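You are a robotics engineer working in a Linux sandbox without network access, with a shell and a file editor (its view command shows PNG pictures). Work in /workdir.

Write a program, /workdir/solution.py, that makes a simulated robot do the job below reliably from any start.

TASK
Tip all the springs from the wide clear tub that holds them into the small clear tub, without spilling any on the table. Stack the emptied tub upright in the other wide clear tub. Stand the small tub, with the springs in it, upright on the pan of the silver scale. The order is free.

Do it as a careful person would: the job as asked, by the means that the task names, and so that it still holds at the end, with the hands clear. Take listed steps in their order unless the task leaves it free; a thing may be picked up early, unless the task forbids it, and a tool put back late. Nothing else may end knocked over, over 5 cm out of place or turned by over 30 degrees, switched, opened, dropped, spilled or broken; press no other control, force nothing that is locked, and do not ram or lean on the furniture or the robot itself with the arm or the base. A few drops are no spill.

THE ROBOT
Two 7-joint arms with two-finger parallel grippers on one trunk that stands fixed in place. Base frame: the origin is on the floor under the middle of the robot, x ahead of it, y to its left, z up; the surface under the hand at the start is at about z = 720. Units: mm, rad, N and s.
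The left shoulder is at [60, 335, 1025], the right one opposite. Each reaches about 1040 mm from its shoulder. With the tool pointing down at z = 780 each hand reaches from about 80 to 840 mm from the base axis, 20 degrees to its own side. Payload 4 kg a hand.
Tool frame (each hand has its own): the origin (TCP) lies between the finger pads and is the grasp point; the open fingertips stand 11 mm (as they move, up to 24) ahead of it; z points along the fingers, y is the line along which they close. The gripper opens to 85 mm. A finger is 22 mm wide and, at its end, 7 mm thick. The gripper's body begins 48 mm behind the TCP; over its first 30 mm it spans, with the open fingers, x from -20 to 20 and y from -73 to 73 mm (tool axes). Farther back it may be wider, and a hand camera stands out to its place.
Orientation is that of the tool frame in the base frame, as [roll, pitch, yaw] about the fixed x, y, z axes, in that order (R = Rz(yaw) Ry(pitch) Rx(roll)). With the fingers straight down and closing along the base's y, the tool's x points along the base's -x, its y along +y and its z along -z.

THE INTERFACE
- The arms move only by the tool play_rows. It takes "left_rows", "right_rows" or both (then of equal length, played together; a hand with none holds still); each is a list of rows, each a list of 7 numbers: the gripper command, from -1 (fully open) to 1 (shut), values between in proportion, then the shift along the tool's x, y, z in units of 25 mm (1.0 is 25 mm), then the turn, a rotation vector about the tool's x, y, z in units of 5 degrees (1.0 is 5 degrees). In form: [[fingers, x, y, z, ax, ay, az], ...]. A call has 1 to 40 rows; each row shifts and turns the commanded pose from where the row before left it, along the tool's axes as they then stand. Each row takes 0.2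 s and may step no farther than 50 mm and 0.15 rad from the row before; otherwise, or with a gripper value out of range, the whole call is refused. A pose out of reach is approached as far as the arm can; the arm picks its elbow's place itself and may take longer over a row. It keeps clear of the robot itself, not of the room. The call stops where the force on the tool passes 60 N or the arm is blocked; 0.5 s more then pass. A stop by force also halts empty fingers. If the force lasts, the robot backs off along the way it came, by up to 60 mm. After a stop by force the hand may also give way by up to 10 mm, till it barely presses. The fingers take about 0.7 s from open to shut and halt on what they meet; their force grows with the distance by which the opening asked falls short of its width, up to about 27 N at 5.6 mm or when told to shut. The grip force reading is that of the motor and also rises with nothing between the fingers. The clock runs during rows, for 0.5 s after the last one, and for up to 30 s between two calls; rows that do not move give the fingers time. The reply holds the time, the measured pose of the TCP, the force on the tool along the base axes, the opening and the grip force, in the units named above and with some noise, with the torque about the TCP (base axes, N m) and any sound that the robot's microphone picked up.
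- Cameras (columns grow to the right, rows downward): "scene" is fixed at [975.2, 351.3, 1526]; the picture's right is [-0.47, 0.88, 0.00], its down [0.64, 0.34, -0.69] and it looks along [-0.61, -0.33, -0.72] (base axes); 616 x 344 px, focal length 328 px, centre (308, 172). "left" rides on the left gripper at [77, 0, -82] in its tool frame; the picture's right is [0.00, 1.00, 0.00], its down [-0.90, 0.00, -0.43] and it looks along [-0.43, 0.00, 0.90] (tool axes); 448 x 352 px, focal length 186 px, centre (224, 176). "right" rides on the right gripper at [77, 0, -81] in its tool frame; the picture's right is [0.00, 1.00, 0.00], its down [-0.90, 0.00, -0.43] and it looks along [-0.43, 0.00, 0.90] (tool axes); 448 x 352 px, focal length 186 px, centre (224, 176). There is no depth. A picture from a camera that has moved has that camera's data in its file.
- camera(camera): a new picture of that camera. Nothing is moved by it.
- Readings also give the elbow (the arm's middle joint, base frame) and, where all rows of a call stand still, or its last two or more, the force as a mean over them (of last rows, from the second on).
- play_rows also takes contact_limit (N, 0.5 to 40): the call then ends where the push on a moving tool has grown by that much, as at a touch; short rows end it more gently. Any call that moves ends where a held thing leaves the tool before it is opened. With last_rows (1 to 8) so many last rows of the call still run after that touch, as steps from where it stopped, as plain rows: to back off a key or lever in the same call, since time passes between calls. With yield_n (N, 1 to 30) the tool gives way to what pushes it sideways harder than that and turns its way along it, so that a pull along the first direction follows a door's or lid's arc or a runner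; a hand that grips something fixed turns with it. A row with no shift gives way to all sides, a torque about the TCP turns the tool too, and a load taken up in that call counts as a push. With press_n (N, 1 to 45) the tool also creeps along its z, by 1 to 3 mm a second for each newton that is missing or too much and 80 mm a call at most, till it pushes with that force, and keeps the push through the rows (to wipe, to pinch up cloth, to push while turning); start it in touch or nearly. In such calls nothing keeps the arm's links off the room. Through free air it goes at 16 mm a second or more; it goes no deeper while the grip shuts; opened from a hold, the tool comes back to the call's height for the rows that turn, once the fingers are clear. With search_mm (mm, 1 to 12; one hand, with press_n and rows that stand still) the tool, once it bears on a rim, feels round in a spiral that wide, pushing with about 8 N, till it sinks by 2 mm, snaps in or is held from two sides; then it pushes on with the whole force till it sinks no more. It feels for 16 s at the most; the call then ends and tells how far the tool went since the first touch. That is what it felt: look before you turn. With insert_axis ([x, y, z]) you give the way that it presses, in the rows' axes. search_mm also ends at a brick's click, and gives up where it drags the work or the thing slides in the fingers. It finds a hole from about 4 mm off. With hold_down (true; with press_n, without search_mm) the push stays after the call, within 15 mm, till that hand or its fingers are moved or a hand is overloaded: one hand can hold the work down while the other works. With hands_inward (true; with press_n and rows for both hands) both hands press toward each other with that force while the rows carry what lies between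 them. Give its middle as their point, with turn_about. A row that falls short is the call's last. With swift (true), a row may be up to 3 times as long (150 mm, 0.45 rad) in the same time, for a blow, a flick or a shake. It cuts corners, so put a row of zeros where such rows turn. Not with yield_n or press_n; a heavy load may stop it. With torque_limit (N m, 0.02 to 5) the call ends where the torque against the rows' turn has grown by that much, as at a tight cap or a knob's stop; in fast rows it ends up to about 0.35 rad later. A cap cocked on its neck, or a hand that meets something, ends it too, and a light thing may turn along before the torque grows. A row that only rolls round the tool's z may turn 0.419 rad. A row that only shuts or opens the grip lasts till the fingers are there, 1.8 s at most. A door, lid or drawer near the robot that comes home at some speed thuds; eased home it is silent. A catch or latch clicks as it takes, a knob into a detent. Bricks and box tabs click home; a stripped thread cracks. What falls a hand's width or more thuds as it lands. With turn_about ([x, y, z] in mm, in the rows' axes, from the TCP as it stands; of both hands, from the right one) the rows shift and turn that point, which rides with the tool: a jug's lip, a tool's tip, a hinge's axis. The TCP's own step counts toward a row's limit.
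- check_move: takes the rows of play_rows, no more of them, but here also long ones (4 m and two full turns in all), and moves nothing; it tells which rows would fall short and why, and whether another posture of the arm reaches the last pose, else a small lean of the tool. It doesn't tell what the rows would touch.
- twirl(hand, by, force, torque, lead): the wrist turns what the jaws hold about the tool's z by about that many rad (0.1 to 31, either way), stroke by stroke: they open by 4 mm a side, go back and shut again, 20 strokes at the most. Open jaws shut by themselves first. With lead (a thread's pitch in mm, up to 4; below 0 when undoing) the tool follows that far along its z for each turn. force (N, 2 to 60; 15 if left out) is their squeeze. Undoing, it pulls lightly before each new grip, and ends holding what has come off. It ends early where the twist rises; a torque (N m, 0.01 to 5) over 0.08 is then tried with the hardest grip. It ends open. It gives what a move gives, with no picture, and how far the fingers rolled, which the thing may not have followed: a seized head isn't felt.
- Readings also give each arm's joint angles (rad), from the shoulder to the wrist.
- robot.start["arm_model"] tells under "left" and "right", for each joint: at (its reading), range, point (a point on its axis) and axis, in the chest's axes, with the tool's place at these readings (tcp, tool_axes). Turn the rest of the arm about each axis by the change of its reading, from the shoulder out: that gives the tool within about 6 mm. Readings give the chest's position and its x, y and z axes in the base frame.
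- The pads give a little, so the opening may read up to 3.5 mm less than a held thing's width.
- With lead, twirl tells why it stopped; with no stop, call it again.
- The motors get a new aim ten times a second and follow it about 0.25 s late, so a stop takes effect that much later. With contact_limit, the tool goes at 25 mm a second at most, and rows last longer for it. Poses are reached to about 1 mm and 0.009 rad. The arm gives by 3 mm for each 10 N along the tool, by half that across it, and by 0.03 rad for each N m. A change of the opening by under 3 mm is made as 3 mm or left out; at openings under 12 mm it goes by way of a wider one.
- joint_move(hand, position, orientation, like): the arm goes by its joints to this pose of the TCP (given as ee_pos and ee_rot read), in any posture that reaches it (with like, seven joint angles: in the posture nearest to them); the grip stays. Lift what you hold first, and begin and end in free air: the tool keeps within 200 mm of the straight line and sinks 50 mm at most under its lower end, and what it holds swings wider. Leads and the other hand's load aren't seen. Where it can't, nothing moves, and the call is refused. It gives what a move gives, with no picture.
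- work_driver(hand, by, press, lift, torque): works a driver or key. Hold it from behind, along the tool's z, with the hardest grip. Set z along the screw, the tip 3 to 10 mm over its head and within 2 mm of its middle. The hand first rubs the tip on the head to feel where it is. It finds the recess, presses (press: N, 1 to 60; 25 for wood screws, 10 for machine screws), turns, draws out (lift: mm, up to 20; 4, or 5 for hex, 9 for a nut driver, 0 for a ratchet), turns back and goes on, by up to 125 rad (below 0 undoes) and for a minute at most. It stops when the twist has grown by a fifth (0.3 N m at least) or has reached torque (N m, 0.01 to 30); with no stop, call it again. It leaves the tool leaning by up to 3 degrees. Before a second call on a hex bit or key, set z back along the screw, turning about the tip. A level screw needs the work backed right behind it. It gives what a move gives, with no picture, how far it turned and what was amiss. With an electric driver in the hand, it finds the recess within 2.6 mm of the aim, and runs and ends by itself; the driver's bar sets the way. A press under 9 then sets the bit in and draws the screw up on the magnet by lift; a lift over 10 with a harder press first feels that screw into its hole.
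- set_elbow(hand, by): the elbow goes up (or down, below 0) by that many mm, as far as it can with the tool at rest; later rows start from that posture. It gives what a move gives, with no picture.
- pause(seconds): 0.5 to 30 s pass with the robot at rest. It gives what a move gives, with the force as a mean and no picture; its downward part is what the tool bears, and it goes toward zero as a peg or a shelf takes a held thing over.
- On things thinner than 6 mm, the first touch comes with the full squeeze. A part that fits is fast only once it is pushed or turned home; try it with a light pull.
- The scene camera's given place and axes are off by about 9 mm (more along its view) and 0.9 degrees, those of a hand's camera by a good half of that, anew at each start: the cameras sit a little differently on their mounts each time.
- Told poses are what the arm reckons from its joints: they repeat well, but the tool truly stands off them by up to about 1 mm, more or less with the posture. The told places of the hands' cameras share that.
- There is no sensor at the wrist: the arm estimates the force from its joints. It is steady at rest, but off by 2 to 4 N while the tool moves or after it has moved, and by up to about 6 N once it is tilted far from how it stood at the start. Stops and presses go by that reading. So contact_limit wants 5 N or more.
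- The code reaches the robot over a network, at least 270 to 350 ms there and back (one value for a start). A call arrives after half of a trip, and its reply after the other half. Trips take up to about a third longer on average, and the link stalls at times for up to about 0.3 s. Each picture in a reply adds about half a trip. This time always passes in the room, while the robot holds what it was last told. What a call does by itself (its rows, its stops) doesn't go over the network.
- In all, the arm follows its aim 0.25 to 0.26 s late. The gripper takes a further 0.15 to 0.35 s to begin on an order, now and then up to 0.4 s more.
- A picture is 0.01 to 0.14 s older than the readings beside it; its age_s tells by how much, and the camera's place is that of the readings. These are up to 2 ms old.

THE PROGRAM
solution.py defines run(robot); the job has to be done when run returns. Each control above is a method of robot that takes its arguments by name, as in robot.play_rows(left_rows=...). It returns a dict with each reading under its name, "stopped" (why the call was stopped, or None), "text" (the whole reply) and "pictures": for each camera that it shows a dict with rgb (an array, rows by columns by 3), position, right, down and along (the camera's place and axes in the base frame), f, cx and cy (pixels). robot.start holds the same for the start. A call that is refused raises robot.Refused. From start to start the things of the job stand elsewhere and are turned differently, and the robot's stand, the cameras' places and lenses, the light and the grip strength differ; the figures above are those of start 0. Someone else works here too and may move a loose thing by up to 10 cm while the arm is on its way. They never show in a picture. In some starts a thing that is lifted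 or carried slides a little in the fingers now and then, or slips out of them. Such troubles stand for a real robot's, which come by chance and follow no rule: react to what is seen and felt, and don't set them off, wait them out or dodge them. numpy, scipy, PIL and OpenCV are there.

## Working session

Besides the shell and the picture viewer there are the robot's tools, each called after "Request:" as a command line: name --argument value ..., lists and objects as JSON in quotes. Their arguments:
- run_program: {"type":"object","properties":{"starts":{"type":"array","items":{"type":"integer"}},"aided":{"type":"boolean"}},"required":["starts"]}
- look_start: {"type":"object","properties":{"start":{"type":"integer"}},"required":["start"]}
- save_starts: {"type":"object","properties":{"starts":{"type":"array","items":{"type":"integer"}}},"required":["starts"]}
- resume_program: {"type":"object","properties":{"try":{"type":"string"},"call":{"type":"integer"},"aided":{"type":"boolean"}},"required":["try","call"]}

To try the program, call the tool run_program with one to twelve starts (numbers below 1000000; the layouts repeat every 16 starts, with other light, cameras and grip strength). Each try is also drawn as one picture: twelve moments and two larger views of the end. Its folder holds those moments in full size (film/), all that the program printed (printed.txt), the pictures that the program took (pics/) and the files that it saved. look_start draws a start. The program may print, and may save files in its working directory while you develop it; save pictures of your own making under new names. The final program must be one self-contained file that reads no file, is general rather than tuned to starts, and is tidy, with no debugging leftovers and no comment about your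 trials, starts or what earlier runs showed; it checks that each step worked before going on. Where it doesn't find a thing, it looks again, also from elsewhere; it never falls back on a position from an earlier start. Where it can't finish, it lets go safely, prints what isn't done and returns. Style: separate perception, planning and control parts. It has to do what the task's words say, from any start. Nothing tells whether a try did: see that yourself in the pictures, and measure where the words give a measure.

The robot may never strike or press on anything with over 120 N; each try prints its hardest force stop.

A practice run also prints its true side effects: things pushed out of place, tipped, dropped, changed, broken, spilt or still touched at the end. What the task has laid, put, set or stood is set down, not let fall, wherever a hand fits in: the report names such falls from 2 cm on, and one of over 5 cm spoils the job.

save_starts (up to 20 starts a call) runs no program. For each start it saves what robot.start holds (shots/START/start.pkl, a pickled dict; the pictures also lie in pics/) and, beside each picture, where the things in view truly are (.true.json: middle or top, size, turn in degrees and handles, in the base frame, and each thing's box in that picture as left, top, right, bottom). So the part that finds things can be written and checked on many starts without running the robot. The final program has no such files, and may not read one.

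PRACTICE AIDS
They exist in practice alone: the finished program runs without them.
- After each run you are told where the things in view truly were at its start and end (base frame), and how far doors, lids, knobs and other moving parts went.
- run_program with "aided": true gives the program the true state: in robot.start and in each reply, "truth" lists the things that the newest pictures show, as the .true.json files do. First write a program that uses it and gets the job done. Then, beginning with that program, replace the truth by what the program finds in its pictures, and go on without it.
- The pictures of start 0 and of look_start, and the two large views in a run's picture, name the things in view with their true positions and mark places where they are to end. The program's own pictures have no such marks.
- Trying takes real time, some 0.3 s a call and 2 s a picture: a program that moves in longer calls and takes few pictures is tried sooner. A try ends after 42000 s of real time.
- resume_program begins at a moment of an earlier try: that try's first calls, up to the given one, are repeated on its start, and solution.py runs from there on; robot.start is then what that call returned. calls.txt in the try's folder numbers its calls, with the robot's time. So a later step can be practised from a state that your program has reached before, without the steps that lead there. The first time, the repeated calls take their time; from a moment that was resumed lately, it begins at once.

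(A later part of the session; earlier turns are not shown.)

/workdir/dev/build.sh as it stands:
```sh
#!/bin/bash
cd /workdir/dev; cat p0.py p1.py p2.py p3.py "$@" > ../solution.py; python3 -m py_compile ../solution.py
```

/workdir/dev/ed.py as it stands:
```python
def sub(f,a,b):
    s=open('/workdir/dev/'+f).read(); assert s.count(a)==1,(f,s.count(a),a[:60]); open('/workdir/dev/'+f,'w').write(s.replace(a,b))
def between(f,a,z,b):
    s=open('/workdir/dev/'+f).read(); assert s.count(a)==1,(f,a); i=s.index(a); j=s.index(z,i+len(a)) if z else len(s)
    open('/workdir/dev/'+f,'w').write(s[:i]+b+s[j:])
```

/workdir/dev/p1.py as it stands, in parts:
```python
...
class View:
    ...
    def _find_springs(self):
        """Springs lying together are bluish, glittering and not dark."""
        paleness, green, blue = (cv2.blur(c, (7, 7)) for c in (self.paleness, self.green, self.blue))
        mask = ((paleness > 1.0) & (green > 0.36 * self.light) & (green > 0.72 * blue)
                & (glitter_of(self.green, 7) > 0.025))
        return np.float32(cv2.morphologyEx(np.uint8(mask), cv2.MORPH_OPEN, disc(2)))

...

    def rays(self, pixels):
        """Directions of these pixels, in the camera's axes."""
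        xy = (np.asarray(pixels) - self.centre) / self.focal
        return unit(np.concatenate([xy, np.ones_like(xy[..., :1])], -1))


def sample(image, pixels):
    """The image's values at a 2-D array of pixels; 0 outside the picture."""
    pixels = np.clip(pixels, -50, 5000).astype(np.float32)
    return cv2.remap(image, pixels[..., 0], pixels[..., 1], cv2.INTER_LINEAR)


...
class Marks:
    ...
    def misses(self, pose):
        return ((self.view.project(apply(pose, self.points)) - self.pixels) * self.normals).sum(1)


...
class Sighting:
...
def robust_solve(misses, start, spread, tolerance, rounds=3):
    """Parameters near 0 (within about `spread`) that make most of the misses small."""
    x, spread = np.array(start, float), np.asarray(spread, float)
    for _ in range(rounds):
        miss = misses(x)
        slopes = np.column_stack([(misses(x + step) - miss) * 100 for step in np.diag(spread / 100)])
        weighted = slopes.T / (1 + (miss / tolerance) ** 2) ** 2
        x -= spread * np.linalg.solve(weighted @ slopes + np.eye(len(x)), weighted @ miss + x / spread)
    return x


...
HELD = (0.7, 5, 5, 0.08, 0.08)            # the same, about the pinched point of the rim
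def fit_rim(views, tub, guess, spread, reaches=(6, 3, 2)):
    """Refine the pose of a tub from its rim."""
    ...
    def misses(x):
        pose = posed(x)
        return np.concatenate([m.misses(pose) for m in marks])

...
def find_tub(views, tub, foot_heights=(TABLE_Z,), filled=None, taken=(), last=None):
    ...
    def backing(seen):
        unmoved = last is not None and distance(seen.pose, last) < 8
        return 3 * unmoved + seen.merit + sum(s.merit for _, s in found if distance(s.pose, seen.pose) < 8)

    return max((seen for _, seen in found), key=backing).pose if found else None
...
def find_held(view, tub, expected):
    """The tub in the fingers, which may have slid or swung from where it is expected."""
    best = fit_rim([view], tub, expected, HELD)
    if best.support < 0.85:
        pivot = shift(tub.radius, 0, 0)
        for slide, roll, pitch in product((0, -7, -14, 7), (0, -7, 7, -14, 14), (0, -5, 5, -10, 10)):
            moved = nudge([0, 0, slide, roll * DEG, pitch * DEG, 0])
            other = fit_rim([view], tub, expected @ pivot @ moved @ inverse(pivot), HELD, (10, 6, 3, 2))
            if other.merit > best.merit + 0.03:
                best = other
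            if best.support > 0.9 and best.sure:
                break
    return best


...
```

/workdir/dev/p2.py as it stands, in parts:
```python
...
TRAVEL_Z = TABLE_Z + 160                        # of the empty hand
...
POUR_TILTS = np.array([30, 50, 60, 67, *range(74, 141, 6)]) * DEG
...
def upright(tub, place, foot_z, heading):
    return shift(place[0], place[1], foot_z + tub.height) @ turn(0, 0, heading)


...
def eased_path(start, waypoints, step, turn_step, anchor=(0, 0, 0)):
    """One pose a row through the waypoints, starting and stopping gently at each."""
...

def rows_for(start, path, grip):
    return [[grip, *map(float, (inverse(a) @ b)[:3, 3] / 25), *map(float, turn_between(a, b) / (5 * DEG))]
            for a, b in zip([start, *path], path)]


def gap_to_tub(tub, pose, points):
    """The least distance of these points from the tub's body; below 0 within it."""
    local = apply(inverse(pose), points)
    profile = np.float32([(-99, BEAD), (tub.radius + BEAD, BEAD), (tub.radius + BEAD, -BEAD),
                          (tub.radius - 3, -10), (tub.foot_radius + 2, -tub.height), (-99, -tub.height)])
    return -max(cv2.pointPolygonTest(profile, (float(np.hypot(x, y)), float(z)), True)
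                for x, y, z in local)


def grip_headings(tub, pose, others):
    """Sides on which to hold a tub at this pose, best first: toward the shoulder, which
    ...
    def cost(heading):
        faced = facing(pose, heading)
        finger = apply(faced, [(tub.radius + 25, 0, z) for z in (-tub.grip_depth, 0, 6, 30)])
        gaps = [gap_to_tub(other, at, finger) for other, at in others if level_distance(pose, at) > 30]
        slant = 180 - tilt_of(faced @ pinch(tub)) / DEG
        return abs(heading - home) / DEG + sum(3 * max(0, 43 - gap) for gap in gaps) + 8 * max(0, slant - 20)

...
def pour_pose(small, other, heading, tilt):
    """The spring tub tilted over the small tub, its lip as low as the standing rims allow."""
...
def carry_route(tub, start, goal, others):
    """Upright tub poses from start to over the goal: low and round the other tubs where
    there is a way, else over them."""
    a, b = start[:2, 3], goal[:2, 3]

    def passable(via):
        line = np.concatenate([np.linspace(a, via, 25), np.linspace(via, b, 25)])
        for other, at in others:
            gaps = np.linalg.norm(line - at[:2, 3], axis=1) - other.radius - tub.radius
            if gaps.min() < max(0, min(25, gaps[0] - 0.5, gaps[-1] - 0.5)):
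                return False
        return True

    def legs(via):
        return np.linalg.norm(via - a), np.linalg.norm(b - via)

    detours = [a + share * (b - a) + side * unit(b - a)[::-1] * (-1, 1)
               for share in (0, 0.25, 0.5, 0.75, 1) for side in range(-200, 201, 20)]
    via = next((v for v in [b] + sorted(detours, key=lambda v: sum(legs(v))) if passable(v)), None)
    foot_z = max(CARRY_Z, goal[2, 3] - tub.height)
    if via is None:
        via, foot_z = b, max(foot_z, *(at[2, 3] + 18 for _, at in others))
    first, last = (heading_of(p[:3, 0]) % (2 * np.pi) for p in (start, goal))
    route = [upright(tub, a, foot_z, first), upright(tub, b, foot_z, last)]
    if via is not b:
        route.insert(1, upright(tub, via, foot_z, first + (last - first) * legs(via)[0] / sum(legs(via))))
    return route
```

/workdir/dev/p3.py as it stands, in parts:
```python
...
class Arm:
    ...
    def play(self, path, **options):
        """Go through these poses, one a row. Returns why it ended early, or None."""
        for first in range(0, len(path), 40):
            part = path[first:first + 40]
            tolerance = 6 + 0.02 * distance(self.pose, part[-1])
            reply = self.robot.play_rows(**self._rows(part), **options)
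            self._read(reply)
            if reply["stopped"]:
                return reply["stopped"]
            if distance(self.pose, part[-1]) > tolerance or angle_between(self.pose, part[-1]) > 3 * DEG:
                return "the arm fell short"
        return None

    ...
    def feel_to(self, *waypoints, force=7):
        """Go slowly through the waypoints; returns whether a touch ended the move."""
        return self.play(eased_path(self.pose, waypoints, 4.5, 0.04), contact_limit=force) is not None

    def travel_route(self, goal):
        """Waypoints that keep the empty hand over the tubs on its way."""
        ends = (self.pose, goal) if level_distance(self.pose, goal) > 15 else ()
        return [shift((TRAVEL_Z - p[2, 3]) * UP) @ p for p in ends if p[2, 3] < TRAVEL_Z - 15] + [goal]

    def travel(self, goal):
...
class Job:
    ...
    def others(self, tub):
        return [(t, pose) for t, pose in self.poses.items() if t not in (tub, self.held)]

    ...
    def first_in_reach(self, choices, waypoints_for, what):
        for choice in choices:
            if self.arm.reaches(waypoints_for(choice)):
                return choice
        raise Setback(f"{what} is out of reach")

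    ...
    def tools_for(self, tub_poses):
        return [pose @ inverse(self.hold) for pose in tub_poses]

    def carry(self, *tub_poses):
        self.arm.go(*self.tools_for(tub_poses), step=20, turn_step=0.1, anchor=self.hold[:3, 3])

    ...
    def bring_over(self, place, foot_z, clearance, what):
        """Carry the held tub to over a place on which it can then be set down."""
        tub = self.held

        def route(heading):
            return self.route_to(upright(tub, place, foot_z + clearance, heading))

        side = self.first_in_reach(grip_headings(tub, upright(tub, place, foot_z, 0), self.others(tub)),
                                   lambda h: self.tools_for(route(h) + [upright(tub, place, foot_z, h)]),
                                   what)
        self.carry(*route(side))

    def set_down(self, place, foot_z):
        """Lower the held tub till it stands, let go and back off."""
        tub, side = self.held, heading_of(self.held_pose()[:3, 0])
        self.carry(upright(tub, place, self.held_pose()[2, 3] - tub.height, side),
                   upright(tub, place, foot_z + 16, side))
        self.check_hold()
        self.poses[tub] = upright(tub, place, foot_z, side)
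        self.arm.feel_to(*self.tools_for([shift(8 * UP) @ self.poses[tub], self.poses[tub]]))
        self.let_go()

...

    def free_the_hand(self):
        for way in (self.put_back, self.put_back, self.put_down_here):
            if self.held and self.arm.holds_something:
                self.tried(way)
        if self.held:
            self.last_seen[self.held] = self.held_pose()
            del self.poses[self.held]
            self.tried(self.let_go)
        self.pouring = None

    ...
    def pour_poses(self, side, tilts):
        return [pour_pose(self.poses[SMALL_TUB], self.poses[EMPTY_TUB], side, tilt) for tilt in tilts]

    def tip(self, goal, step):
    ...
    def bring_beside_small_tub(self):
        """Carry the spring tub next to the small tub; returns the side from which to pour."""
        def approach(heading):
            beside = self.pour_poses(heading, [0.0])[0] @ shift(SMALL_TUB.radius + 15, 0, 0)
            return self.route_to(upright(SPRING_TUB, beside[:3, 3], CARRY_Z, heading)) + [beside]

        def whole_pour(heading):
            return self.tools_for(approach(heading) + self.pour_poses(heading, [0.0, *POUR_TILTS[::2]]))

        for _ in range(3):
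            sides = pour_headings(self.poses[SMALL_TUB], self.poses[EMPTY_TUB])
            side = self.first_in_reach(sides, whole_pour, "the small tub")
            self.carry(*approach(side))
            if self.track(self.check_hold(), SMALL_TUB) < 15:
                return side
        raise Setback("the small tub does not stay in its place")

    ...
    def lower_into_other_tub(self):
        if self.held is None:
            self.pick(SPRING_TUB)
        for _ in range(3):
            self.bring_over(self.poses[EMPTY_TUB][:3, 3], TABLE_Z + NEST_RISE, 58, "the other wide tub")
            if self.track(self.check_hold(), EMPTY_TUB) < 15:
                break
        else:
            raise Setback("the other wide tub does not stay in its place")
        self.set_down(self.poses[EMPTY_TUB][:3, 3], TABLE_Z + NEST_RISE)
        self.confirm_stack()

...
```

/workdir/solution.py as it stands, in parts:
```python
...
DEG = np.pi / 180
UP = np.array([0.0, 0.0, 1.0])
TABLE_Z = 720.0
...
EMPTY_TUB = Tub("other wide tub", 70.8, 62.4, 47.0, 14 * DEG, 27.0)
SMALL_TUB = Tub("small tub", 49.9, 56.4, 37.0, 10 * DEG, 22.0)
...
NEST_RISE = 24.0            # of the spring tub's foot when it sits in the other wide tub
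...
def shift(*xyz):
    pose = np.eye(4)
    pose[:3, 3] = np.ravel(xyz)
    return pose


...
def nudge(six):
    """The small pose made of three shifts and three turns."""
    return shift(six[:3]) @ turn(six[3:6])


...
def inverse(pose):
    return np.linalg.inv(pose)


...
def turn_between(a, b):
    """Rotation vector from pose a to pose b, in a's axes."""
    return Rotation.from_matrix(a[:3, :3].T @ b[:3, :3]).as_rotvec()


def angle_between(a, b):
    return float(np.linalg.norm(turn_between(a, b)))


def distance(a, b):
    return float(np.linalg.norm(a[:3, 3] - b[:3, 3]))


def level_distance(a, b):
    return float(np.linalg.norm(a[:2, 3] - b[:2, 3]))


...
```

```bash
cd /workdir/dev && python3 - <<'EOF'
from ed import *
between('p1.py','''
    def rays(self, pixels):''','''

def sample(''','')
sub('p1.py','''        paleness, green, blue = (cv2.blur(c, (7, 7)) for c in (self.paleness, self.green, self.blue))
''','''        channels = self.paleness, self.green, self.blue
        paleness, green, blue = (cv2.blur(channel, (7, 7)) for channel in channels)
''')
sub('p1.py','''        slopes = np.column_stack([(misses(x + step) - miss) * 100 for step in np.diag(spread / 100)])
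''','''        slopes = 100 * np.column_stack([misses(x + step) - miss for step in np.diag(spread / 100)])
''')
sub('p1.py','''        x -= spread * np.linalg.solve(weighted @ slopes + np.eye(len(x)), weighted @ miss + x / spread)
''','''        curvature = weighted @ slopes + np.eye(len(x))
        x -= spread * np.linalg.solve(curvature, weighted @ miss + x / spread)
''')
sub('p1.py','''        return 3 * unmoved + seen.merit + sum(s.merit for _, s in found if distance(s.pose, seen.pose) < 8)
''','''        agreeing = sum(s.merit for _, s in found if distance(s.pose, seen.pose) < 8)
        return 3 * unmoved + seen.merit + agreeing
''')
sub('p1.py','''        for slide, roll, pitch in product((0, -7, -14, 7), (0, -7, 7, -14, 14), (0, -5, 5, -10, 10)):
            moved = nudge([0, 0, slide, roll * DEG, pitch * DEG, 0])
            other = fit_rim([view], tub, expected @ pivot @ moved @ inverse(pivot), HELD, (10, 6, 3, 2))
''','''        slides, rolls, pitches = (0, -7, -14, 7), (0, -7, 7, -14, 14), (0, -5, 5, -10, 10)
        for slide, roll, pitch in product(slides, rolls, pitches):
            moved = pivot @ nudge([0, 0, slide, roll * DEG, pitch * DEG, 0]) @ inverse(pivot)
            other = fit_rim([view], tub, expected @ moved, HELD, (10, 6, 3, 2))
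''')
between('p2.py','def rows_for(','def gap_to_tub(','''def rows_for(start, path, grip):
    """The rows for play_rows that lead from the start through these poses."""
    def row(a, b):
        steps = np.append((inverse(a) @ b)[:3, 3] / 25, turn_between(a, b) / (5 * DEG))
        return [grip, *steps.tolist()]

    return [row(a, b) for a, b in zip([start, *path], path)]


''')
sub('p2.py','''(tub.foot_radius + 2, -tub.height), (-99, -tub.height)])''','''(tub.foot_radius + 2, -tub.height),
                          (-99, -tub.height)])''')
sub('p2.py','''        gaps = [gap_to_tub(other, at, finger) for other, at in others if level_distance(pose, at) > 30]
''','''        crowding = sum(max(0, 43 - gap_to_tub(other, at, finger))
                       for other, at in others if level_distance(pose, at) > 30)
''')
sub('p2.py','''sum(3 * max(0, 43 - gap) for gap in gaps) + 8''','''3 * crowding + 8''')
sub('p2.py','''        route.insert(1, upright(tub, via, foot_z, first + (last - first) * legs(via)[0] / sum(legs(via))))
''','''        share = legs(via)[0] / sum(legs(via))
        route.insert(1, upright(tub, via, foot_z, first + share * (last - first)))
''')
sub('p3.py','''            if distance(self.pose, part[-1]) > tolerance or angle_between(self.pose, part[-1]) > 3 * DEG:
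''','''            if (distance(self.pose, part[-1]) > tolerance
                    or angle_between(self.pose, part[-1]) > 3 * DEG):
''')
sub('p3.py','''        return self.play(eased_path(self.pose, waypoints, 4.5, 0.04), contact_limit=force) is not None
''','''        path = eased_path(self.pose, waypoints, 4.5, 0.04)
        return self.play(path, contact_limit=force) is not None
''')
sub('p3.py','''        return [shift((TRAVEL_Z - p[2, 3]) * UP) @ p for p in ends if p[2, 3] < TRAVEL_Z - 15] + [goal]
''','''        raised = [shift((TRAVEL_Z - p[2, 3]) * UP) @ p for p in ends if p[2, 3] < TRAVEL_Z - 15]
        return raised + [goal]
''')
between('p3.py','''        side = self.first_in_reach(grip_headings(tub, upright(tub, place, foot_z, 0), self.others(tub)),''','''
    def set_down(''','''        def whole_way(heading):
            return self.tools_for(route(heading) + [upright(tub, place, foot_z, heading)])

        sides = grip_headings(tub, upright(tub, place, foot_z, 0), self.others(tub))
        self.carry(*route(self.first_in_reach(sides, whole_way, what)))
''')
sub('p3.py','''        return [pour_pose(self.poses[SMALL_TUB], self.poses[EMPTY_TUB], side, tilt) for tilt in tilts]
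''','''        small, other = self.poses[SMALL_TUB], self.poses[EMPTY_TUB]
        return [pour_pose(small, other, side, tilt) for tilt in tilts]
''')
sub('p3.py','''            return self.tools_for(approach(heading) + self.pour_poses(heading, [0.0, *POUR_TILTS[::2]]))
''','''            tipping = self.pour_poses(heading, [0.0, *POUR_TILTS[::2]])
            return self.tools_for(approach(heading) + tipping)
''')
sub('p3.py','''        for _ in range(3):
            self.bring_over(self.poses[EMPTY_TUB][:3, 3], TABLE_Z + NEST_RISE, 58, "the other wide tub")
''','''        foot_z = TABLE_Z + NEST_RISE
        for _ in range(3):
            self.bring_over(self.poses[EMPTY_TUB][:3, 3], foot_z, 58, "the other wide tub")
''')
sub('p3.py','''        self.set_down(self.poses[EMPTY_TUB][:3, 3], TABLE_Z + NEST_RISE)
''','''        self.set_down(self.poses[EMPTY_TUB][:3, 3], foot_z)
''')
sub('p3.py','''    def free_the_hand(self):
''','''    def free_the_hand(self):
        """After a setback, set down what is still held, or note where it was lost."""
''')
EOF
./build.sh; awk 'length>100{print FILENAME":"FNR": "$0}' ../solution.py; wc -l ../solution.py; grep -nE "open\(|pickle|truth|print\(" ../solution.py
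```

```text
1197 ../solution.py
1183:            print(f"Setback: {setback}")
1193:        print("Not done: " + "; ".join(self.undone()) if self.undone() else "Done.")
```

Request:
run_program --starts '[2000,2001,2002,2003,2004,2005,2006,2007,2008,2009,2010,2011]'

```text
start 2000: the program ran to its end; ended at 180 s after 93 calls; force stops 0; side effects: none; picture: runs/020_start2000/film.png
truly, at the start (base frame, mm): clear spring tub middle [258.0, 248.0, 751.0], turned 78.0 degrees; small packing tub middle [380.0, -88.0, 748.0], turned 180.0 degrees; empty clear tub middle [580.0, -167.0, 751.0], turned -41.0 degrees; small scale pan top [690.0, 52.0, 738.0], turned 180.0 degrees; cord lock barrel middle [401.0, 197.0, 725.0], turned 165.0 degrees; cord lock barrel middle [444.0, 239.0, 725.0], turned -124.0 degrees; cord lock barrel middle [363.0, 2.0, 725.0], turned -85.0 degrees; cord lock barrel middle [463.0, 254.0, 725.0], turned -46.0 degrees; cord lock barrel middle [483.0, 253.0, 725.0], turned 14.0 degrees; cord lock barrel middle [290.0, 70.0, 725.0], turned 180.0 degrees; cord lock barrel middle [330.0, -6.0, 725.0], turned -5.0 degrees; cord lock barrel middle [495.0, 287.0, 731.0], turned 115.0 degrees; small scale tare button middle [635.0, 156.0, 739.0], slid to -0.0 (shut 0.0, open 2.0); cord lock barrel middle [475.0, 286.0, 725.0], turned -37.0 degrees; cord lock barrel middle [502.0, 326.0, 750.0], turned 127.0 degrees; cord lock barrel middle [289.0, 24.0, 725.0], turned 93.0 degrees
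truly, at the end (base frame, mm): clear spring tub middle [581.0, -168.0, 774.0], turned 26.0 degrees; small packing tub middle [689.0, 50.0, 766.0], turned 173.0 degrees; empty clear tub middle [581.0, -168.0, 751.0], turned -42.0 degrees; small scale pan top [690.0, 52.0, 738.0], turned 180.0 degrees; small scale middle [690.0, 70.0, 729.0], turned 180.0 degrees; cord lock plunger middle [544.0, 35.0, 723.0], turned 155.0 degrees; small scale tare button middle [635.0, 156.0, 739.0], slid to -0.0 (shut 0.0, open 2.0); cord lock plunger middle [544.0, 84.0, 723.0], turned -133.0 degrees; cord lock plunger middle [498.0, 37.0, 723.0], turned -136.0 degrees; cord lock plunger middle [503.0, 75.0, 723.0], turned -8.0 degrees; cord lock plunger middle [501.0, 111.0, 723.0], turned -67.0 degrees; cord lock plunger middle [488.0, 92.0, 723.0], turned 8.0 degrees; cord lock plunger middle [453.0, 50.0, 723.0], turned 111.0 degrees; cord lock plunger middle [469.0, 110.0, 723.0], turned -127.0 degrees; cord lock barrel middle [599.0, 288.0, 735.0], turned 15.0 degrees; cord lock barrel middle [583.0, 286.0, 725.0], turned -163.0 degrees
truly, parts that move: small scale tare button slides from 0 (shut) to 2 (open) mm: -0 at the start, -0 to -0 on the way, -0 at the end; cord lock button slides from 0 (shut) to 5 (open) mm: -0 at the start, -0 to -0 on the way, -0 at the end
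Done.

start 2001: the program ran to its end; ended at 187 s after 93 calls; force stops 0; side effects: none; picture: runs/020_start2001/film.png
truly, at the start (base frame, mm): clear spring tub middle [320.0, 210.0, 751.0], turned -179.0 degrees; small packing tub middle [430.0, -88.0, 748.0], turned 180.0 degrees; empty clear tub middle [636.0, -139.0, 751.0], turned -172.0 degrees; small scale pan top [740.0, 52.0, 738.0], turned 180.0 degrees; finished cord lock middle [388.0, -235.0, 729.0], turned 108.0 degrees; finished cord lock middle [510.0, -325.0, 725.0], turned -70.0 degrees; finished cord lock middle [388.0, -275.0, 729.0], turned 77.0 degrees; finished cord lock middle [565.0, -300.0, 725.0], turned 25.0 degrees; green parts tray middle [345.0, -255.0, 737.0], turned -178.0 degrees; finished cord lock middle [345.0, -235.0, 729.0], turned 62.0 degrees; finished cord lock middle [345.0, -275.0, 729.0], turned 107.0 degrees; finished cord lock middle [622.0, -335.0, 725.0], turned 70.0 degrees; finished cord lock middle [301.0, -235.0, 729.0], turned -113.0 degrees; finished cord lock middle [301.0, -275.0, 729.0], turned -107.0 degrees; finished cord lock middle [660.0, -305.0, 725.0], turned -20.0 degrees; red parts tray middle [340.0, -390.0, 737.0], turned 177.0 degrees
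truly, at the end (base frame, mm): clear spring tub middle [638.0, -138.0, 775.0], turned 144.0 degrees; small packing tub middle [739.0, 52.0, 766.0], turned 171.0 degrees; empty clear tub middle [638.0, -138.0, 751.0], turned -170.0 degrees; small scale pan top [740.0, 52.0, 738.0], turned 180.0 degrees; small scale middle [740.0, 70.0, 729.0], turned 180.0 degrees; cord lock plunger middle [594.0, 35.0, 723.0], turned 155.0 degrees; small scale tare button middle [685.0, 156.0, 739.0], slid to -0.0 (shut 0.0, open 2.0); cord lock plunger middle [594.0, 84.0, 723.0], turned -133.0 degrees; cord lock plunger middle [548.0, 37.0, 723.0], turned -136.0 degrees; cord lock plunger middle [553.0, 75.0, 723.0], turned -8.0 degrees; cord lock plunger middle [551.0, 111.0, 723.0], turned -67.0 degrees; cord lock plunger middle [538.0, 92.0, 723.0], turned 8.0 degrees; cord lock plunger middle [503.0, 50.0, 723.0], turned 111.0 degrees; cord lock plunger middle [519.0, 110.0, 723.0], turned -127.0 degrees; cord lock barrel middle [649.0, 288.0, 735.0], turned 15.0 degrees; cord lock barrel middle [633.0, 286.0, 725.0], turned -163.0 degrees
truly, parts that move: small scale tare button slides from 0 (shut) to 2 (open) mm: -0 at the start, -0 to -0 on the way, -0 at the end; cord lock button slides from 0 (shut) to 5 (open) mm: -0 at the start, -0 to -0 on the way, -0 at the end
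Done.

start 2002: the program ran to its end; ended at 192 s after 93 calls; force stops 0; side effects: none; picture: runs/020_start2002/film.png
truly, at the start (base frame, mm): clear spring tub middle [343.0, 214.0, 751.0], turned 180.0 degrees; small packing tub middle [430.0, -88.0, 748.0], turned 180.0 degrees; empty clear tub middle [627.0, -170.0, 751.0], turned -95.0 degrees; small scale pan top [740.0, 52.0, 738.0], turned 180.0 degrees; cord lock barrel middle [451.0, 197.0, 725.0], turned 165.0 degrees; cord lock barrel middle [494.0, 239.0, 725.0], turned -124.0 degrees; cord lock barrel middle [340.0, 70.0, 725.0], turned 180.0 degrees; cord lock barrel middle [413.0, 2.0, 725.0], turned -85.0 degrees; cord lock barrel middle [513.0, 254.0, 725.0], turned -46.0 degrees; cord lock barrel middle [380.0, -6.0, 725.0], turned -5.0 degrees; cord lock barrel middle [339.0, 24.0, 725.0], turned 93.0 degrees; cord lock barrel middle [533.0, 253.0, 725.0], turned 14.0 degrees; cord lock barrel middle [300.0, 70.0, 725.0], turned 180.0 degrees; cord lock barrel middle [347.0, -11.0, 725.0], turned -145.0 degrees; cord lock barrel middle [545.0, 287.0, 731.0], turned 115.0 degrees; cord lock barrel middle [525.0, 286.0, 725.0], turned -37.0 degrees
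truly, at the end (base frame, mm): clear spring tub middle [628.0, -170.0, 775.0], turned 132.0 degrees; small packing tub middle [737.0, 50.0, 766.0], turned 176.0 degrees; empty clear tub middle [629.0, -170.0, 751.0], turned -94.0 degrees; small scale pan top [740.0, 52.0, 738.0], turned 180.0 degrees; small scale middle [740.0, 70.0, 729.0], turned 180.0 degrees; cord lock plunger middle [594.0, 35.0, 723.0], turned 155.0 degrees; small scale tare button middle [685.0, 156.0, 739.0], slid to -0.0 (shut 0.0, open 2.0); cord lock plunger middle [594.0, 84.0, 723.0], turned -133.0 degrees; cord lock plunger middle [548.0, 37.0, 723.0], turned -136.0 degrees; cord lock plunger middle [553.0, 75.0, 723.0], turned -8.0 degrees; cord lock plunger middle [551.0, 111.0, 723.0], turned -67.0 degrees; cord lock plunger middle [538.0, 92.0, 723.0], turned 8.0 degrees; cord lock plunger middle [503.0, 50.0, 723.0], turned 111.0 degrees; cord lock plunger middle [519.0, 110.0, 723.0], turned -127.0 degrees; cord lock barrel middle [649.0, 288.0, 735.0], turned 15.0 degrees; cord lock barrel middle [633.0, 286.0, 725.0], turned -163.0 degrees
truly, parts that move: small scale tare button slides from 0 (shut) to 2 (open) mm: -0 at the start, -0 to -0 on the way, -0 at the end; cord lock button slides from 0 (shut) to 5 (open) mm: -0 at the start, -0 to -0 on the way, -0 at the end
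Done.

start 2003: the program ran to its end; ended at 194 s after 93 calls; force stops 0; side effects: none; picture: runs/020_start2003/film.png
truly, at the start (base frame, mm): clear spring tub middle [323.0, 194.0, 751.0], turned -69.0 degrees; small packing tub middle [430.0, -87.0, 748.0], turned -180.0 degrees; empty clear tub middle [612.0, -180.0, 751.0], turned -102.0 degrees; small scale pan top [740.0, 52.0, 738.0], turned -180.0 degrees; cord lock barrel middle [451.0, 197.0, 725.0], turned 165.0 degrees; cord lock barrel middle [494.0, 239.0, 725.0], turned -123.0 degrees; cord lock barrel middle [340.0, 70.0, 725.0], turned -180.0 degrees; cord lock barrel middle [513.0, 254.0, 725.0], turned -46.0 degrees; cord lock barrel middle [413.0, 2.0, 725.0], turned -85.0 degrees; cord lock barrel middle [533.0, 253.0, 725.0], turned 14.0 degrees; cord lock barrel middle [339.0, 24.0, 725.0], turned 93.0 degrees; cord lock barrel middle [300.0, 70.0, 725.0], turned -180.0 degrees; cord lock barrel middle [380.0, -6.0, 725.0], turned -5.0 degrees; cord lock barrel middle [545.0, 287.0, 731.0], turned 115.0 degrees; cord lock barrel middle [552.0, 326.0, 750.0], turned 127.0 degrees; cord lock barrel middle [525.0, 286.0, 725.0], turned -37.0 degrees
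truly, at the end (base frame, mm): clear spring tub middle [613.0, -180.0, 775.0], turned -125.0 degrees; small packing tub middle [737.0, 50.0, 766.0], turned 166.0 degrees; empty clear tub middle [613.0, -180.0, 751.0], turned -102.0 degrees; small scale pan top [740.0, 52.0, 738.0], turned 180.0 degrees; small scale middle [740.0, 70.0, 729.0], turned 180.0 degrees; cord lock plunger middle [594.0, 35.0, 723.0], turned 155.0 degrees; small scale tare button middle [685.0, 156.0, 739.0], slid to -0.0 (shut 0.0, open 2.0); cord lock plunger middle [594.0, 84.0, 723.0], turned -132.0 degrees; cord lock plunger middle [548.0, 37.0, 723.0], turned -136.0 degrees; cord lock plunger middle [553.0, 76.0, 723.0], turned -8.0 degrees; cord lock plunger middle [551.0, 111.0, 723.0], turned -67.0 degrees; cord lock plunger middle [538.0, 92.0, 723.0], turned 8.0 degrees; cord lock plunger middle [503.0, 50.0, 723.0], turned 111.0 degrees; cord lock plunger middle [519.0, 110.0, 723.0], turned -127.0 degrees; cord lock barrel middle [649.0, 288.0, 735.0], turned 15.0 degrees; cord lock barrel middle [633.0, 286.0, 725.0], turned -163.0 degrees
truly, parts that move: small scale tare button slides from 0 (shut) to 2 (open) mm: -0 at the start, -0 to -0 on the way, -0 at the end; cord lock button slides from 0 (shut) to 5 (open) mm: -0 at the start, -0 to -0 on the way, -0 at the end
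Done.

start 2004: the program ran to its end; ended at 188 s after 93 calls; force stops 0; side effects: none; picture: runs/020_start2004/film.png
truly, at the start (base frame, mm): clear spring tub middle [316.0, 236.0, 751.0], turned 68.0 degrees; small packing tub middle [430.0, -88.0, 748.0], turned 180.0 degrees; empty clear tub middle [664.0, -131.0, 751.0], turned -2.0 degrees; small scale pan top [740.0, 52.0, 738.0], turned 180.0 degrees; finished cord lock middle [388.0, -235.0, 729.0], turned 108.0 degrees; finished cord lock middle [388.0, -275.0, 729.0], turned 77.0 degrees; green parts tray middle [345.0, -255.0, 737.0], turned -178.0 degrees; finished cord lock middle [345.0, -235.0, 729.0], turned 62.0 degrees; finished cord lock middle [345.0, -275.0, 729.0], turned 107.0 degrees; cord lock barrel middle [340.0, 70.0, 725.0], turned 180.0 degrees; finished cord lock middle [301.0, -235.0, 729.0], turned -113.0 degrees; cord lock barrel middle [300.0, 70.0, 725.0], turned 180.0 degrees; finished cord lock middle [301.0, -275.0, 729.0], turned -107.0 degrees; cord lock barrel middle [339.0, 24.0, 725.0], turned 93.0 degrees; cord lock barrel middle [380.0, -6.0, 725.0], turned -5.0 degrees; cord lock barrel middle [413.0, 2.0, 725.0], turned -85.0 degrees
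truly, at the end (base frame, mm): clear spring tub middle [668.0, -131.0, 775.0], turned 21.0 degrees; small packing tub middle [738.0, 51.0, 766.0], turned 175.0 degrees; empty clear tub middle [666.0, -131.0, 751.0], turned -1.0 degrees; small scale pan top [740.0, 52.0, 738.0], turned 180.0 degrees; small scale middle [740.0, 70.0, 729.0], turned 180.0 degrees; cord lock plunger middle [594.0, 35.0, 723.0], turned 155.0 degrees; small scale tare button middle [685.0, 156.0, 739.0], slid to -0.0 (shut 0.0, open 2.0); cord lock plunger middle [594.0, 84.0, 723.0], turned -133.0 degrees; cord lock plunger middle [548.0, 37.0, 723.0], turned -136.0 degrees; cord lock plunger middle [553.0, 75.0, 723.0], turned -8.0 degrees; cord lock plunger middle [551.0, 111.0, 723.0], turned -67.0 degrees; cord lock plunger middle [538.0, 92.0, 723.0], turned 8.0 degrees; cord lock plunger middle [503.0, 50.0, 723.0], turned 111.0 degrees; cord lock plunger middle [519.0, 110.0, 723.0], turned -127.0 degrees; cord lock barrel middle [649.0, 288.0, 735.0], turned 15.0 degrees; cord lock barrel middle [633.0, 286.0, 725.0], turned -163.0 degrees
truly, parts that move: small scale tare button slides from 0 (shut) to 2 (open) mm: -0 at the start, -0 to -0 on the way, -0 at the end; cord lock button slides from 0 (shut) to 5 (open) mm: -0 at the start, -0 to -0 on the way, -0 at the end
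Done.

start 2005: the program ran to its end; ended at 196 s after 93 calls; force stops 0; side effects: none; picture: runs/020_start2005/film.png
truly, at the start (base frame, mm): clear spring tub middle [310.0, 106.0, 751.0], turned -73.0 degrees; small packing tub middle [430.0, -188.0, 748.0], turned 180.0 degrees; empty clear tub middle [578.0, -298.0, 751.0], turned 175.0 degrees; small scale pan top [740.0, -48.0, 738.0], turned 180.0 degrees; finished cord lock middle [388.0, -335.0, 729.0], turned 108.0 degrees; finished cord lock middle [388.0, -375.0, 729.0], turned 77.0 degrees; green parts tray middle [345.0, -355.0, 737.0], turned -178.0 degrees; finished cord lock middle [345.0, -335.0, 729.0], turned 62.0 degrees; finished cord lock middle [345.0, -375.0, 729.0], turned 107.0 degrees; finished cord lock middle [301.0, -335.0, 729.0], turned -113.0 degrees; finished cord lock middle [510.0, -425.0, 725.0], turned -70.0 degrees; finished cord lock middle [301.0, -375.0, 729.0], turned -107.0 degrees; finished cord lock middle [565.0, -400.0, 725.0], turned 25.0 degrees; red parts tray middle [340.0, -490.0, 737.0], turned 177.0 degrees; cord lock barrel middle [451.0, 97.0, 725.0], turned 165.0 degrees; cord lock barrel middle [340.0, -30.0, 725.0], turned 180.0 degrees
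truly, at the end (base frame, mm): clear spring tub middle [578.0, -299.0, 778.0], turned -130.0 degrees; small packing tub middle [740.0, -49.0, 766.0], turned -179.0 degrees; empty clear tub middle [578.0, -299.0, 751.0], turned 175.0 degrees; small scale pan top [740.0, -48.0, 738.0], turned 180.0 degrees; small scale middle [740.0, -30.0, 729.0], turned 180.0 degrees; small scale tare button middle [685.0, 56.0, 739.0], slid to -0.0 (shut 0.0, open 2.0); cord lock plunger middle [594.0, -65.0, 723.0], turned 155.0 degrees; cord lock plunger middle [594.0, -16.0, 723.0], turned -133.0 degrees; cord lock plunger middle [553.0, -25.0, 723.0], turned -8.0 degrees; cord lock plunger middle [548.0, -63.0, 723.0], turned -136.0 degrees; cord lock plunger middle [551.0, 11.0, 723.0], turned -67.0 degrees; cord lock plunger middle [538.0, -8.0, 723.0], turned 8.0 degrees; cord lock plunger middle [503.0, -50.0, 723.0], turned 111.0 degrees; cord lock plunger middle [519.0, 10.0, 723.0], turned -127.0 degrees; cord lock barrel middle [649.0, 188.0, 735.0], turned 15.0 degrees; cord lock barrel middle [633.0, 186.0, 725.0], turned -163.0 degrees
truly, parts that move: small scale tare button slides from 0 (shut) to 2 (open) mm: -0 at the start, -0 to -0 on the way, -0 at the end; cord lock button slides from 0 (shut) to 5 (open) mm: -0 at the start, -0 to -0 on the way, -0 at the end
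Done.

start 2006: the program ran to its end; ended at 190 s after 93 calls; force stops 0; side effects: none; picture: runs/020_start2006/film.png
truly, at the start (base frame, mm): clear spring tub middle [361.0, 208.0, 751.0], turned 122.0 degrees; small packing tub middle [480.0, -138.0, 748.0], turned 180.0 degrees; empty clear tub middle [736.0, -204.0, 751.0], turned 162.0 degrees; small scale pan top [790.0, 2.0, 738.0], turned 180.0 degrees; finished cord lock middle [438.0, -285.0, 729.0], turned 108.0 degrees; finished cord lock middle [438.0, -325.0, 729.0], turned 77.0 degrees; green parts tray middle [395.0, -305.0, 737.0], turned -178.0 degrees; finished cord lock middle [395.0, -285.0, 729.0], turned 62.0 degrees; finished cord lock middle [395.0, -325.0, 729.0], turned 107.0 degrees; finished cord lock middle [351.0, -285.0, 729.0], turned -113.0 degrees; finished cord lock middle [351.0, -325.0, 729.0], turned -107.0 degrees; finished cord lock middle [560.0, -375.0, 725.0], turned -70.0 degrees; red parts tray middle [390.0, -440.0, 737.0], turned 177.0 degrees; finished cord lock middle [615.0, -350.0, 725.0], turned 25.0 degrees; half-moulded barrel middle [352.0, -452.0, 729.0], turned -50.0 degrees; finished cord lock middle [672.0, -385.0, 725.0], turned 70.0 degrees
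truly, at the end (base frame, mm): clear spring tub middle [735.0, -204.0, 775.0], turned 72.0 degrees; small packing tub middle [790.0, 0.0, 766.0], turned 179.0 degrees; empty clear tub middle [735.0, -204.0, 751.0], turned 162.0 degrees; small scale pan top [790.0, 2.0, 738.0], turned 180.0 degrees; small scale middle [790.0, 20.0, 729.0], turned 180.0 degrees; small scale tare button middle [735.0, 106.0, 739.0], slid to -0.0 (shut 0.0, open 2.0); cord lock plunger middle [644.0, -15.0, 723.0], turned 155.0 degrees; cord lock plunger middle [644.0, 34.0, 723.0], turned -133.0 degrees; cord lock plunger middle [598.0, -13.0, 723.0], turned -136.0 degrees; cord lock plunger middle [603.0, 25.0, 723.0], turned -8.0 degrees; cord lock plunger middle [601.0, 61.0, 723.0], turned -67.0 degrees; cord lock plunger middle [588.0, 42.0, 723.0], turned 8.0 degrees; cord lock plunger middle [553.0, 0.0, 723.0], turned 111.0 degrees; cord lock plunger middle [569.0, 60.0, 723.0], turned -127.0 degrees; cord lock barrel middle [699.0, 238.0, 735.0], turned 15.0 degrees; cord lock barrel middle [683.0, 236.0, 725.0], turned -163.0 degrees
truly, parts that move: small scale tare button slides from 0 (shut) to 2 (open) mm: -0 at the start, -0 to -0 on the way, -0 at the end; cord lock button slides from 0 (shut) to 5 (open) mm: -0 at the start, -0 to -0 on the way, -0 at the end
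Done.

start 2007: the program ran to its end; ended at 197 s after 93 calls; force stops 0; side effects: none; picture: runs/020_start2007/film.png
truly, at the start (base frame, mm): clear spring tub middle [299.0, 191.0, 751.0], turned 4.0 degrees; small packing tub middle [430.0, -138.0, 748.0], turned 180.0 degrees; empty clear tub middle [566.0, -133.0, 751.0], turned -2.0 degrees; small scale pan top [740.0, 2.0, 738.0], turned 180.0 degrees; finished cord lock middle [388.0, -285.0, 729.0], turned 108.0 degrees; finished cord lock middle [388.0, -325.0, 729.0], turned 77.0 degrees; finished cord lock middle [510.0, -375.0, 725.0], turned -70.0 degrees; green parts tray middle [345.0, -305.0, 737.0], turned -178.0 degrees; finished cord lock middle [345.0, -285.0, 729.0], turned 62.0 degrees; finished cord lock middle [345.0, -325.0, 729.0], turned 107.0 degrees; finished cord lock middle [565.0, -350.0, 725.0], turned 25.0 degrees; finished cord lock middle [301.0, -285.0, 729.0], turned -113.0 degrees; finished cord lock middle [301.0, -325.0, 729.0], turned -107.0 degrees; finished cord lock middle [622.0, -385.0, 725.0], turned 70.0 degrees; red parts tray middle [340.0, -440.0, 737.0], turned 177.0 degrees; half-moulded barrel middle [302.0, -452.0, 729.0], turned -50.0 degrees
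truly, at the end (base frame, mm): clear spring tub middle [566.0, -131.0, 775.0], turned -1.0 degrees; small packing tub middle [736.0, 1.0, 766.0], turned -179.0 degrees; empty clear tub middle [567.0, -132.0, 751.0], turned -1.0 degrees; small scale pan top [740.0, 2.0, 738.0], turned 180.0 degrees; small scale middle [740.0, 20.0, 729.0], turned 180.0 degrees; cord lock plunger middle [594.0, -15.0, 723.0], turned 155.0 degrees; small scale tare button middle [685.0, 106.0, 739.0], slid to -0.0 (shut 0.0, open 2.0); cord lock plunger middle [594.0, 34.0, 723.0], turned -133.0 degrees; cord lock plunger middle [548.0, -13.0, 723.0], turned -136.0 degrees; cord lock plunger middle [553.0, 25.0, 723.0], turned -8.0 degrees; cord lock plunger middle [551.0, 61.0, 723.0], turned -67.0 degrees; cord lock plunger middle [538.0, 42.0, 723.0], turned 8.0 degrees; cord lock plunger middle [503.0, 0.0, 723.0], turned 111.0 degrees; cord lock plunger middle [519.0, 60.0, 723.0], turned -127.0 degrees; cord lock barrel middle [649.0, 238.0, 735.0], turned 15.0 degrees; cord lock barrel middle [640.0, 255.0, 735.0], turned 144.0 degrees
truly, parts that move: small scale tare button slides from 0 (shut) to 2 (open) mm: -0 at the start, -0 to -0 on the way, -0 at the end; cord lock button slides from 0 (shut) to 5 (open) mm: -0 at the start, -0 to -0 on the way, -0 at the end
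Done.

start 2008: the program ran to its end; ended at 190 s after 93 calls; force stops 0; side effects: none; picture: runs/020_start2008/film.png
truly, at the start (base frame, mm): clear spring tub middle [375.0, 130.0, 751.0], turned -81.0 degrees; small packing tub middle [480.0, -188.0, 748.0], turned 180.0 degrees; empty clear tub middle [663.0, -225.0, 751.0], turned 88.0 degrees; small scale pan top [790.0, -48.0, 738.0], turned 180.0 degrees; finished cord lock middle [438.0, -335.0, 729.0], turned 108.0 degrees; finished cord lock middle [395.0, -335.0, 729.0], turned 62.0 degrees; green parts tray middle [395.0, -355.0, 737.0], turned -178.0 degrees; finished cord lock middle [438.0, -375.0, 729.0], turned 77.0 degrees; cord lock barrel middle [501.0, 97.0, 725.0], turned 165.0 degrees; finished cord lock middle [395.0, -375.0, 729.0], turned 107.0 degrees; finished cord lock middle [351.0, -335.0, 729.0], turned -113.0 degrees; finished cord lock middle [351.0, -375.0, 729.0], turned -107.0 degrees; cord lock barrel middle [544.0, 139.0, 725.0], turned -124.0 degrees; cord lock barrel middle [563.0, 154.0, 725.0], turned -46.0 degrees; cord lock barrel middle [390.0, -30.0, 725.0], turned 180.0 degrees; cord lock barrel middle [583.0, 153.0, 725.0], turned 14.0 degrees
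truly, at the end (base frame, mm): clear spring tub middle [664.0, -226.0, 775.0], turned -116.0 degrees; small packing tub middle [783.0, -48.0, 766.0], turned -178.0 degrees; empty clear tub middle [664.0, -225.0, 751.0], turned 87.0 degrees; small scale pan top [790.0, -48.0, 738.0], turned 180.0 degrees; small scale middle [790.0, -30.0, 729.0], turned 180.0 degrees; cord lock plunger middle [644.0, -65.0, 723.0], turned 155.0 degrees; small scale tare button middle [735.0, 56.0, 739.0], slid to -0.0 (shut 0.0, open 2.0); cord lock plunger middle [644.0, -16.0, 723.0], turned -133.0 degrees; cord lock plunger middle [603.0, -25.0, 723.0], turned -8.0 degrees; cord lock plunger middle [598.0, -63.0, 723.0], turned -136.0 degrees; cord lock plunger middle [601.0, 11.0, 723.0], turned -67.0 degrees; cord lock plunger middle [588.0, -8.0, 723.0], turned 8.0 degrees; cord lock plunger middle [553.0, -50.0, 723.0], turned 111.0 degrees; cord lock plunger middle [569.0, 10.0, 723.0], turned -127.0 degrees; cord lock barrel middle [699.0, 188.0, 735.0], turned 15.0 degrees; cord lock barrel middle [683.0, 186.0, 725.0], turned -163.0 degrees
truly, parts that move: small scale tare button slides from 0 (shut) to 2 (open) mm: -0 at the start, -0 to -0 on the way, -0 at the end; cord lock button slides from 0 (shut) to 5 (open) mm: -0 at the start, -0 to -0 on the way, -0 at the end
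Done.

start 2009: the program ran to its end; ended at 202 s after 93 calls; force stops 0; side effects: none; picture: runs/020_start2009/film.png
truly, at the start (base frame, mm): clear spring tub middle [321.0, 83.0, 751.0], turned -79.0 degrees; small packing tub middle [430.0, -188.0, 748.0], turned 180.0 degrees; empty clear tub middle [636.0, -248.0, 751.0], turned 164.0 degrees; small scale pan top [740.0, -48.0, 738.0], turned 180.0 degrees; cord lock barrel middle [494.0, 139.0, 725.0], turned -124.0 degrees; cord lock barrel middle [571.0, 229.0, 752.0], turned -160.0 degrees; cord lock barrel middle [552.0, 226.0, 750.0], turned 127.0 degrees; cord lock barrel middle [533.0, 153.0, 725.0], turned 14.0 degrees; cord lock barrel middle [513.0, 154.0, 725.0], turned -46.0 degrees; cord lock barrel middle [451.0, 97.0, 725.0], turned 165.0 degrees; cord lock barrel middle [545.0, 187.0, 731.0], turned 115.0 degrees; cord lock barrel middle [564.0, 204.0, 737.0], turned -25.0 degrees; cord lock barrel middle [591.0, 220.0, 748.0], turned -30.0 degrees; small scale tare button middle [685.0, 56.0, 739.0], slid to -0.0 (shut 0.0, open 2.0); cord lock barrel middle [598.0, 197.0, 734.0], turned -65.0 degrees; cord lock barrel middle [525.0, 186.0, 725.0], turned -37.0 degrees
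truly, at the end (base frame, mm): clear spring tub middle [627.0, -249.0, 775.0], turned -127.0 degrees; small packing tub middle [741.0, -49.0, 766.0], turned -179.0 degrees; empty clear tub middle [628.0, -248.0, 751.0], turned 164.0 degrees; small scale pan top [740.0, -48.0, 738.0], turned 180.0 degrees; small scale middle [740.0, -30.0, 729.0], turned 180.0 degrees; small scale tare button middle [685.0, 56.0, 739.0], slid to -0.0 (shut 0.0, open 2.0); cord lock plunger middle [594.0, -65.0, 723.0], turned 155.0 degrees; cord lock plunger middle [594.0, -16.0, 723.0], turned -133.0 degrees; cord lock plunger middle [553.0, -25.0, 723.0], turned -8.0 degrees; cord lock plunger middle [548.0, -63.0, 723.0], turned -136.0 degrees; cord lock plunger middle [551.0, 11.0, 723.0], turned -67.0 degrees; cord lock plunger middle [538.0, -8.0, 723.0], turned 8.0 degrees; cord lock plunger middle [503.0, -50.0, 723.0], turned 111.0 degrees; cord lock plunger middle [519.0, 10.0, 723.0], turned -127.0 degrees; cord lock barrel middle [649.0, 188.0, 735.0], turned 15.0 degrees; cord lock barrel middle [633.0, 186.0, 725.0], turned -163.0 degrees
truly, parts that move: small scale tare button slides from 0 (shut) to 2 (open) mm: -0 at the start, -0 to -0 on the way, -0 at the end; cord lock button slides from 0 (shut) to 5 (open) mm: -0 at the start, -0 to -0 on the way, -0 at the end
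Done.

start 2010: the program ran to its end; ended at 195 s after 93 calls; force stops 0; side effects: none; picture: runs/020_start2010/film.png
truly, at the start (base frame, mm): clear spring tub middle [272.0, 189.0, 751.0], turned 4.0 degrees; small packing tub middle [380.0, -138.0, 748.0], turned 180.0 degrees; empty clear tub middle [577.0, -224.0, 751.0], turned -67.0 degrees; small scale pan top [690.0, 2.0, 738.0], turned 180.0 degrees; cord lock barrel middle [401.0, 147.0, 725.0], turned 165.0 degrees; cord lock barrel middle [444.0, 189.0, 725.0], turned -124.0 degrees; cord lock barrel middle [463.0, 204.0, 725.0], turned -46.0 degrees; cord lock barrel middle [483.0, 203.0, 725.0], turned 14.0 degrees; cord lock barrel middle [502.0, 276.0, 750.0], turned 127.0 degrees; cord lock barrel middle [521.0, 279.0, 752.0], turned -160.0 degrees; cord lock barrel middle [495.0, 237.0, 731.0], turned 115.0 degrees; cord lock barrel middle [514.0, 254.0, 737.0], turned -25.0 degrees; cord lock barrel middle [475.0, 236.0, 725.0], turned -37.0 degrees; cord lock barrel middle [465.0, 243.0, 725.0], turned -26.0 degrees; cord lock barrel middle [541.0, 270.0, 748.0], turned -30.0 degrees; cord lock barrel middle [474.0, 275.0, 735.0], turned 101.0 degrees
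truly, at the end (base frame, mm): clear spring tub middle [578.0, -224.0, 775.0], turned -45.0 degrees; small packing tub middle [690.0, 1.0, 766.0], turned 176.0 degrees; empty clear tub middle [578.0, -224.0, 751.0], turned -68.0 degrees; small scale pan top [690.0, 2.0, 738.0], turned 180.0 degrees; small scale middle [690.0, 20.0, 729.0], turned 180.0 degrees; cord lock plunger middle [544.0, -15.0, 723.0], turned 155.0 degrees; small scale tare button middle [635.0, 106.0, 739.0], slid to -0.0 (shut 0.0, open 2.0); cord lock plunger middle [544.0, 34.0, 723.0], turned -133.0 degrees; cord lock plunger middle [498.0, -13.0, 723.0], turned -136.0 degrees; cord lock plunger middle [503.0, 25.0, 723.0], turned -8.0 degrees; cord lock plunger middle [501.0, 61.0, 723.0], turned -67.0 degrees; cord lock plunger middle [488.0, 42.0, 723.0], turned 8.0 degrees; cord lock plunger middle [453.0, 0.0, 723.0], turned 111.0 degrees; cord lock plunger middle [469.0, 60.0, 723.0], turned -127.0 degrees; cord lock barrel middle [599.0, 238.0, 735.0], turned 15.0 degrees; cord lock barrel middle [583.0, 236.0, 725.0], turned -163.0 degrees
truly, parts that move: small scale tare button slides from 0 (shut) to 2 (open) mm: -0 at the start, -0 to -0 on the way, -0 at the end; cord lock button slides from 0 (shut) to 5 (open) mm: -0 at the start, -0 to -0 on the way, -0 at the end
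Done.

start 2011: the program ran to its end; ended at 187 s after 93 calls; force stops 0; side effects: none; picture: runs/020_start2011/film.png
truly, at the start (base frame, mm): clear spring tub middle [334.0, 229.0, 751.0], turned -179.0 degrees; small packing tub middle [430.0, -138.0, 748.0], turned 180.0 degrees; empty clear tub middle [679.0, -220.0, 751.0], turned -91.0 degrees; small scale pan top [740.0, 2.0, 738.0], turned 180.0 degrees; cord lock barrel middle [451.0, 147.0, 725.0], turned 165.0 degrees; cord lock barrel middle [494.0, 189.0, 725.0], turned -124.0 degrees; cord lock barrel middle [513.0, 204.0, 725.0], turned -46.0 degrees; finished cord lock middle [388.0, -285.0, 729.0], turned 108.0 degrees; finished cord lock middle [388.0, -325.0, 729.0], turned 77.0 degrees; cord lock barrel middle [533.0, 203.0, 725.0], turned 14.0 degrees; cord lock barrel middle [340.0, 20.0, 725.0], turned 180.0 degrees; green parts tray middle [345.0, -305.0, 737.0], turned -178.0 degrees; cord lock barrel middle [545.0, 237.0, 731.0], turned 115.0 degrees; cord lock barrel middle [552.0, 276.0, 750.0], turned 127.0 degrees; finished cord lock middle [510.0, -375.0, 725.0], turned -70.0 degrees; finished cord lock middle [345.0, -285.0, 729.0], turned 62.0 degrees
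truly, at the end (base frame, mm): clear spring tub middle [679.0, -220.0, 775.0], turned 134.0 degrees; small packing tub middle [738.0, 1.0, 766.0], turned 178.0 degrees; empty clear tub middle [679.0, -220.0, 751.0], turned -91.0 degrees; small scale pan top [740.0, 2.0, 738.0], turned 180.0 degrees; small scale middle [740.0, 20.0, 729.0], turned 180.0 degrees; cord lock plunger middle [594.0, -15.0, 723.0], turned 155.0 degrees; small scale tare button middle [685.0, 106.0, 739.0], slid to -0.0 (shut 0.0, open 2.0); cord lock plunger middle [594.0, 34.0, 723.0], turned -133.0 degrees; cord lock plunger middle [548.0, -13.0, 723.0], turned -136.0 degrees; cord lock plunger middle [553.0, 25.0, 723.0], turned -8.0 degrees; cord lock plunger middle [551.0, 61.0, 723.0], turned -67.0 degrees; cord lock plunger middle [538.0, 42.0, 723.0], turned 8.0 degrees; cord lock plunger middle [503.0, 0.0, 723.0], turned 111.0 degrees; cord lock plunger middle [519.0, 60.0, 723.0], turned -127.0 degrees; cord lock barrel middle [649.0, 238.0, 735.0], turned 15.0 degrees; cord lock barrel middle [633.0, 236.0, 725.0], turned -163.0 degrees
truly, parts that move: small scale tare button slides from 0 (shut) to 2 (open) mm: -0 at the start, -0 to -0 on the way, -0 at the end; cord lock button slides from 0 (shut) to 5 (open) mm: -0 at the start, -0 to -0 on the way, -0 at the end
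Done.
```

```bash
cd /workdir && ls runs/020_start2000/pics | grep png | tail -12; cat > dev/fin.py <<'EOF'
import sys,glob,cv2,numpy as np
ims=[]
for run in sys.argv[1:]:
    p=sorted(glob.glob(run+'/pics/*right.png'))
    for k in (-9,-1):
        im=cv2.imread(p[k])[:270,30:420].copy(); cv2.putText(im,run[-4:],(2,14),0,.5,(0,0,255)); ims.append(im)
while len(ims)%4: ims.append(ims[0]*0)
cv2.imwrite('/tmp/m.png',np.vstack([np.hstack(ims[i:i+4]) for i in range(0,len(ims),4)]))
EOF
python3 dev/fin.py runs/020*
```

```text
076_right.png
081_right.png
084_right.png
088_right.png
093_right.png
095_right.png
098_right.png
100_right.png
102_right.png
106_right.png
108_right.png
112_right.png
```

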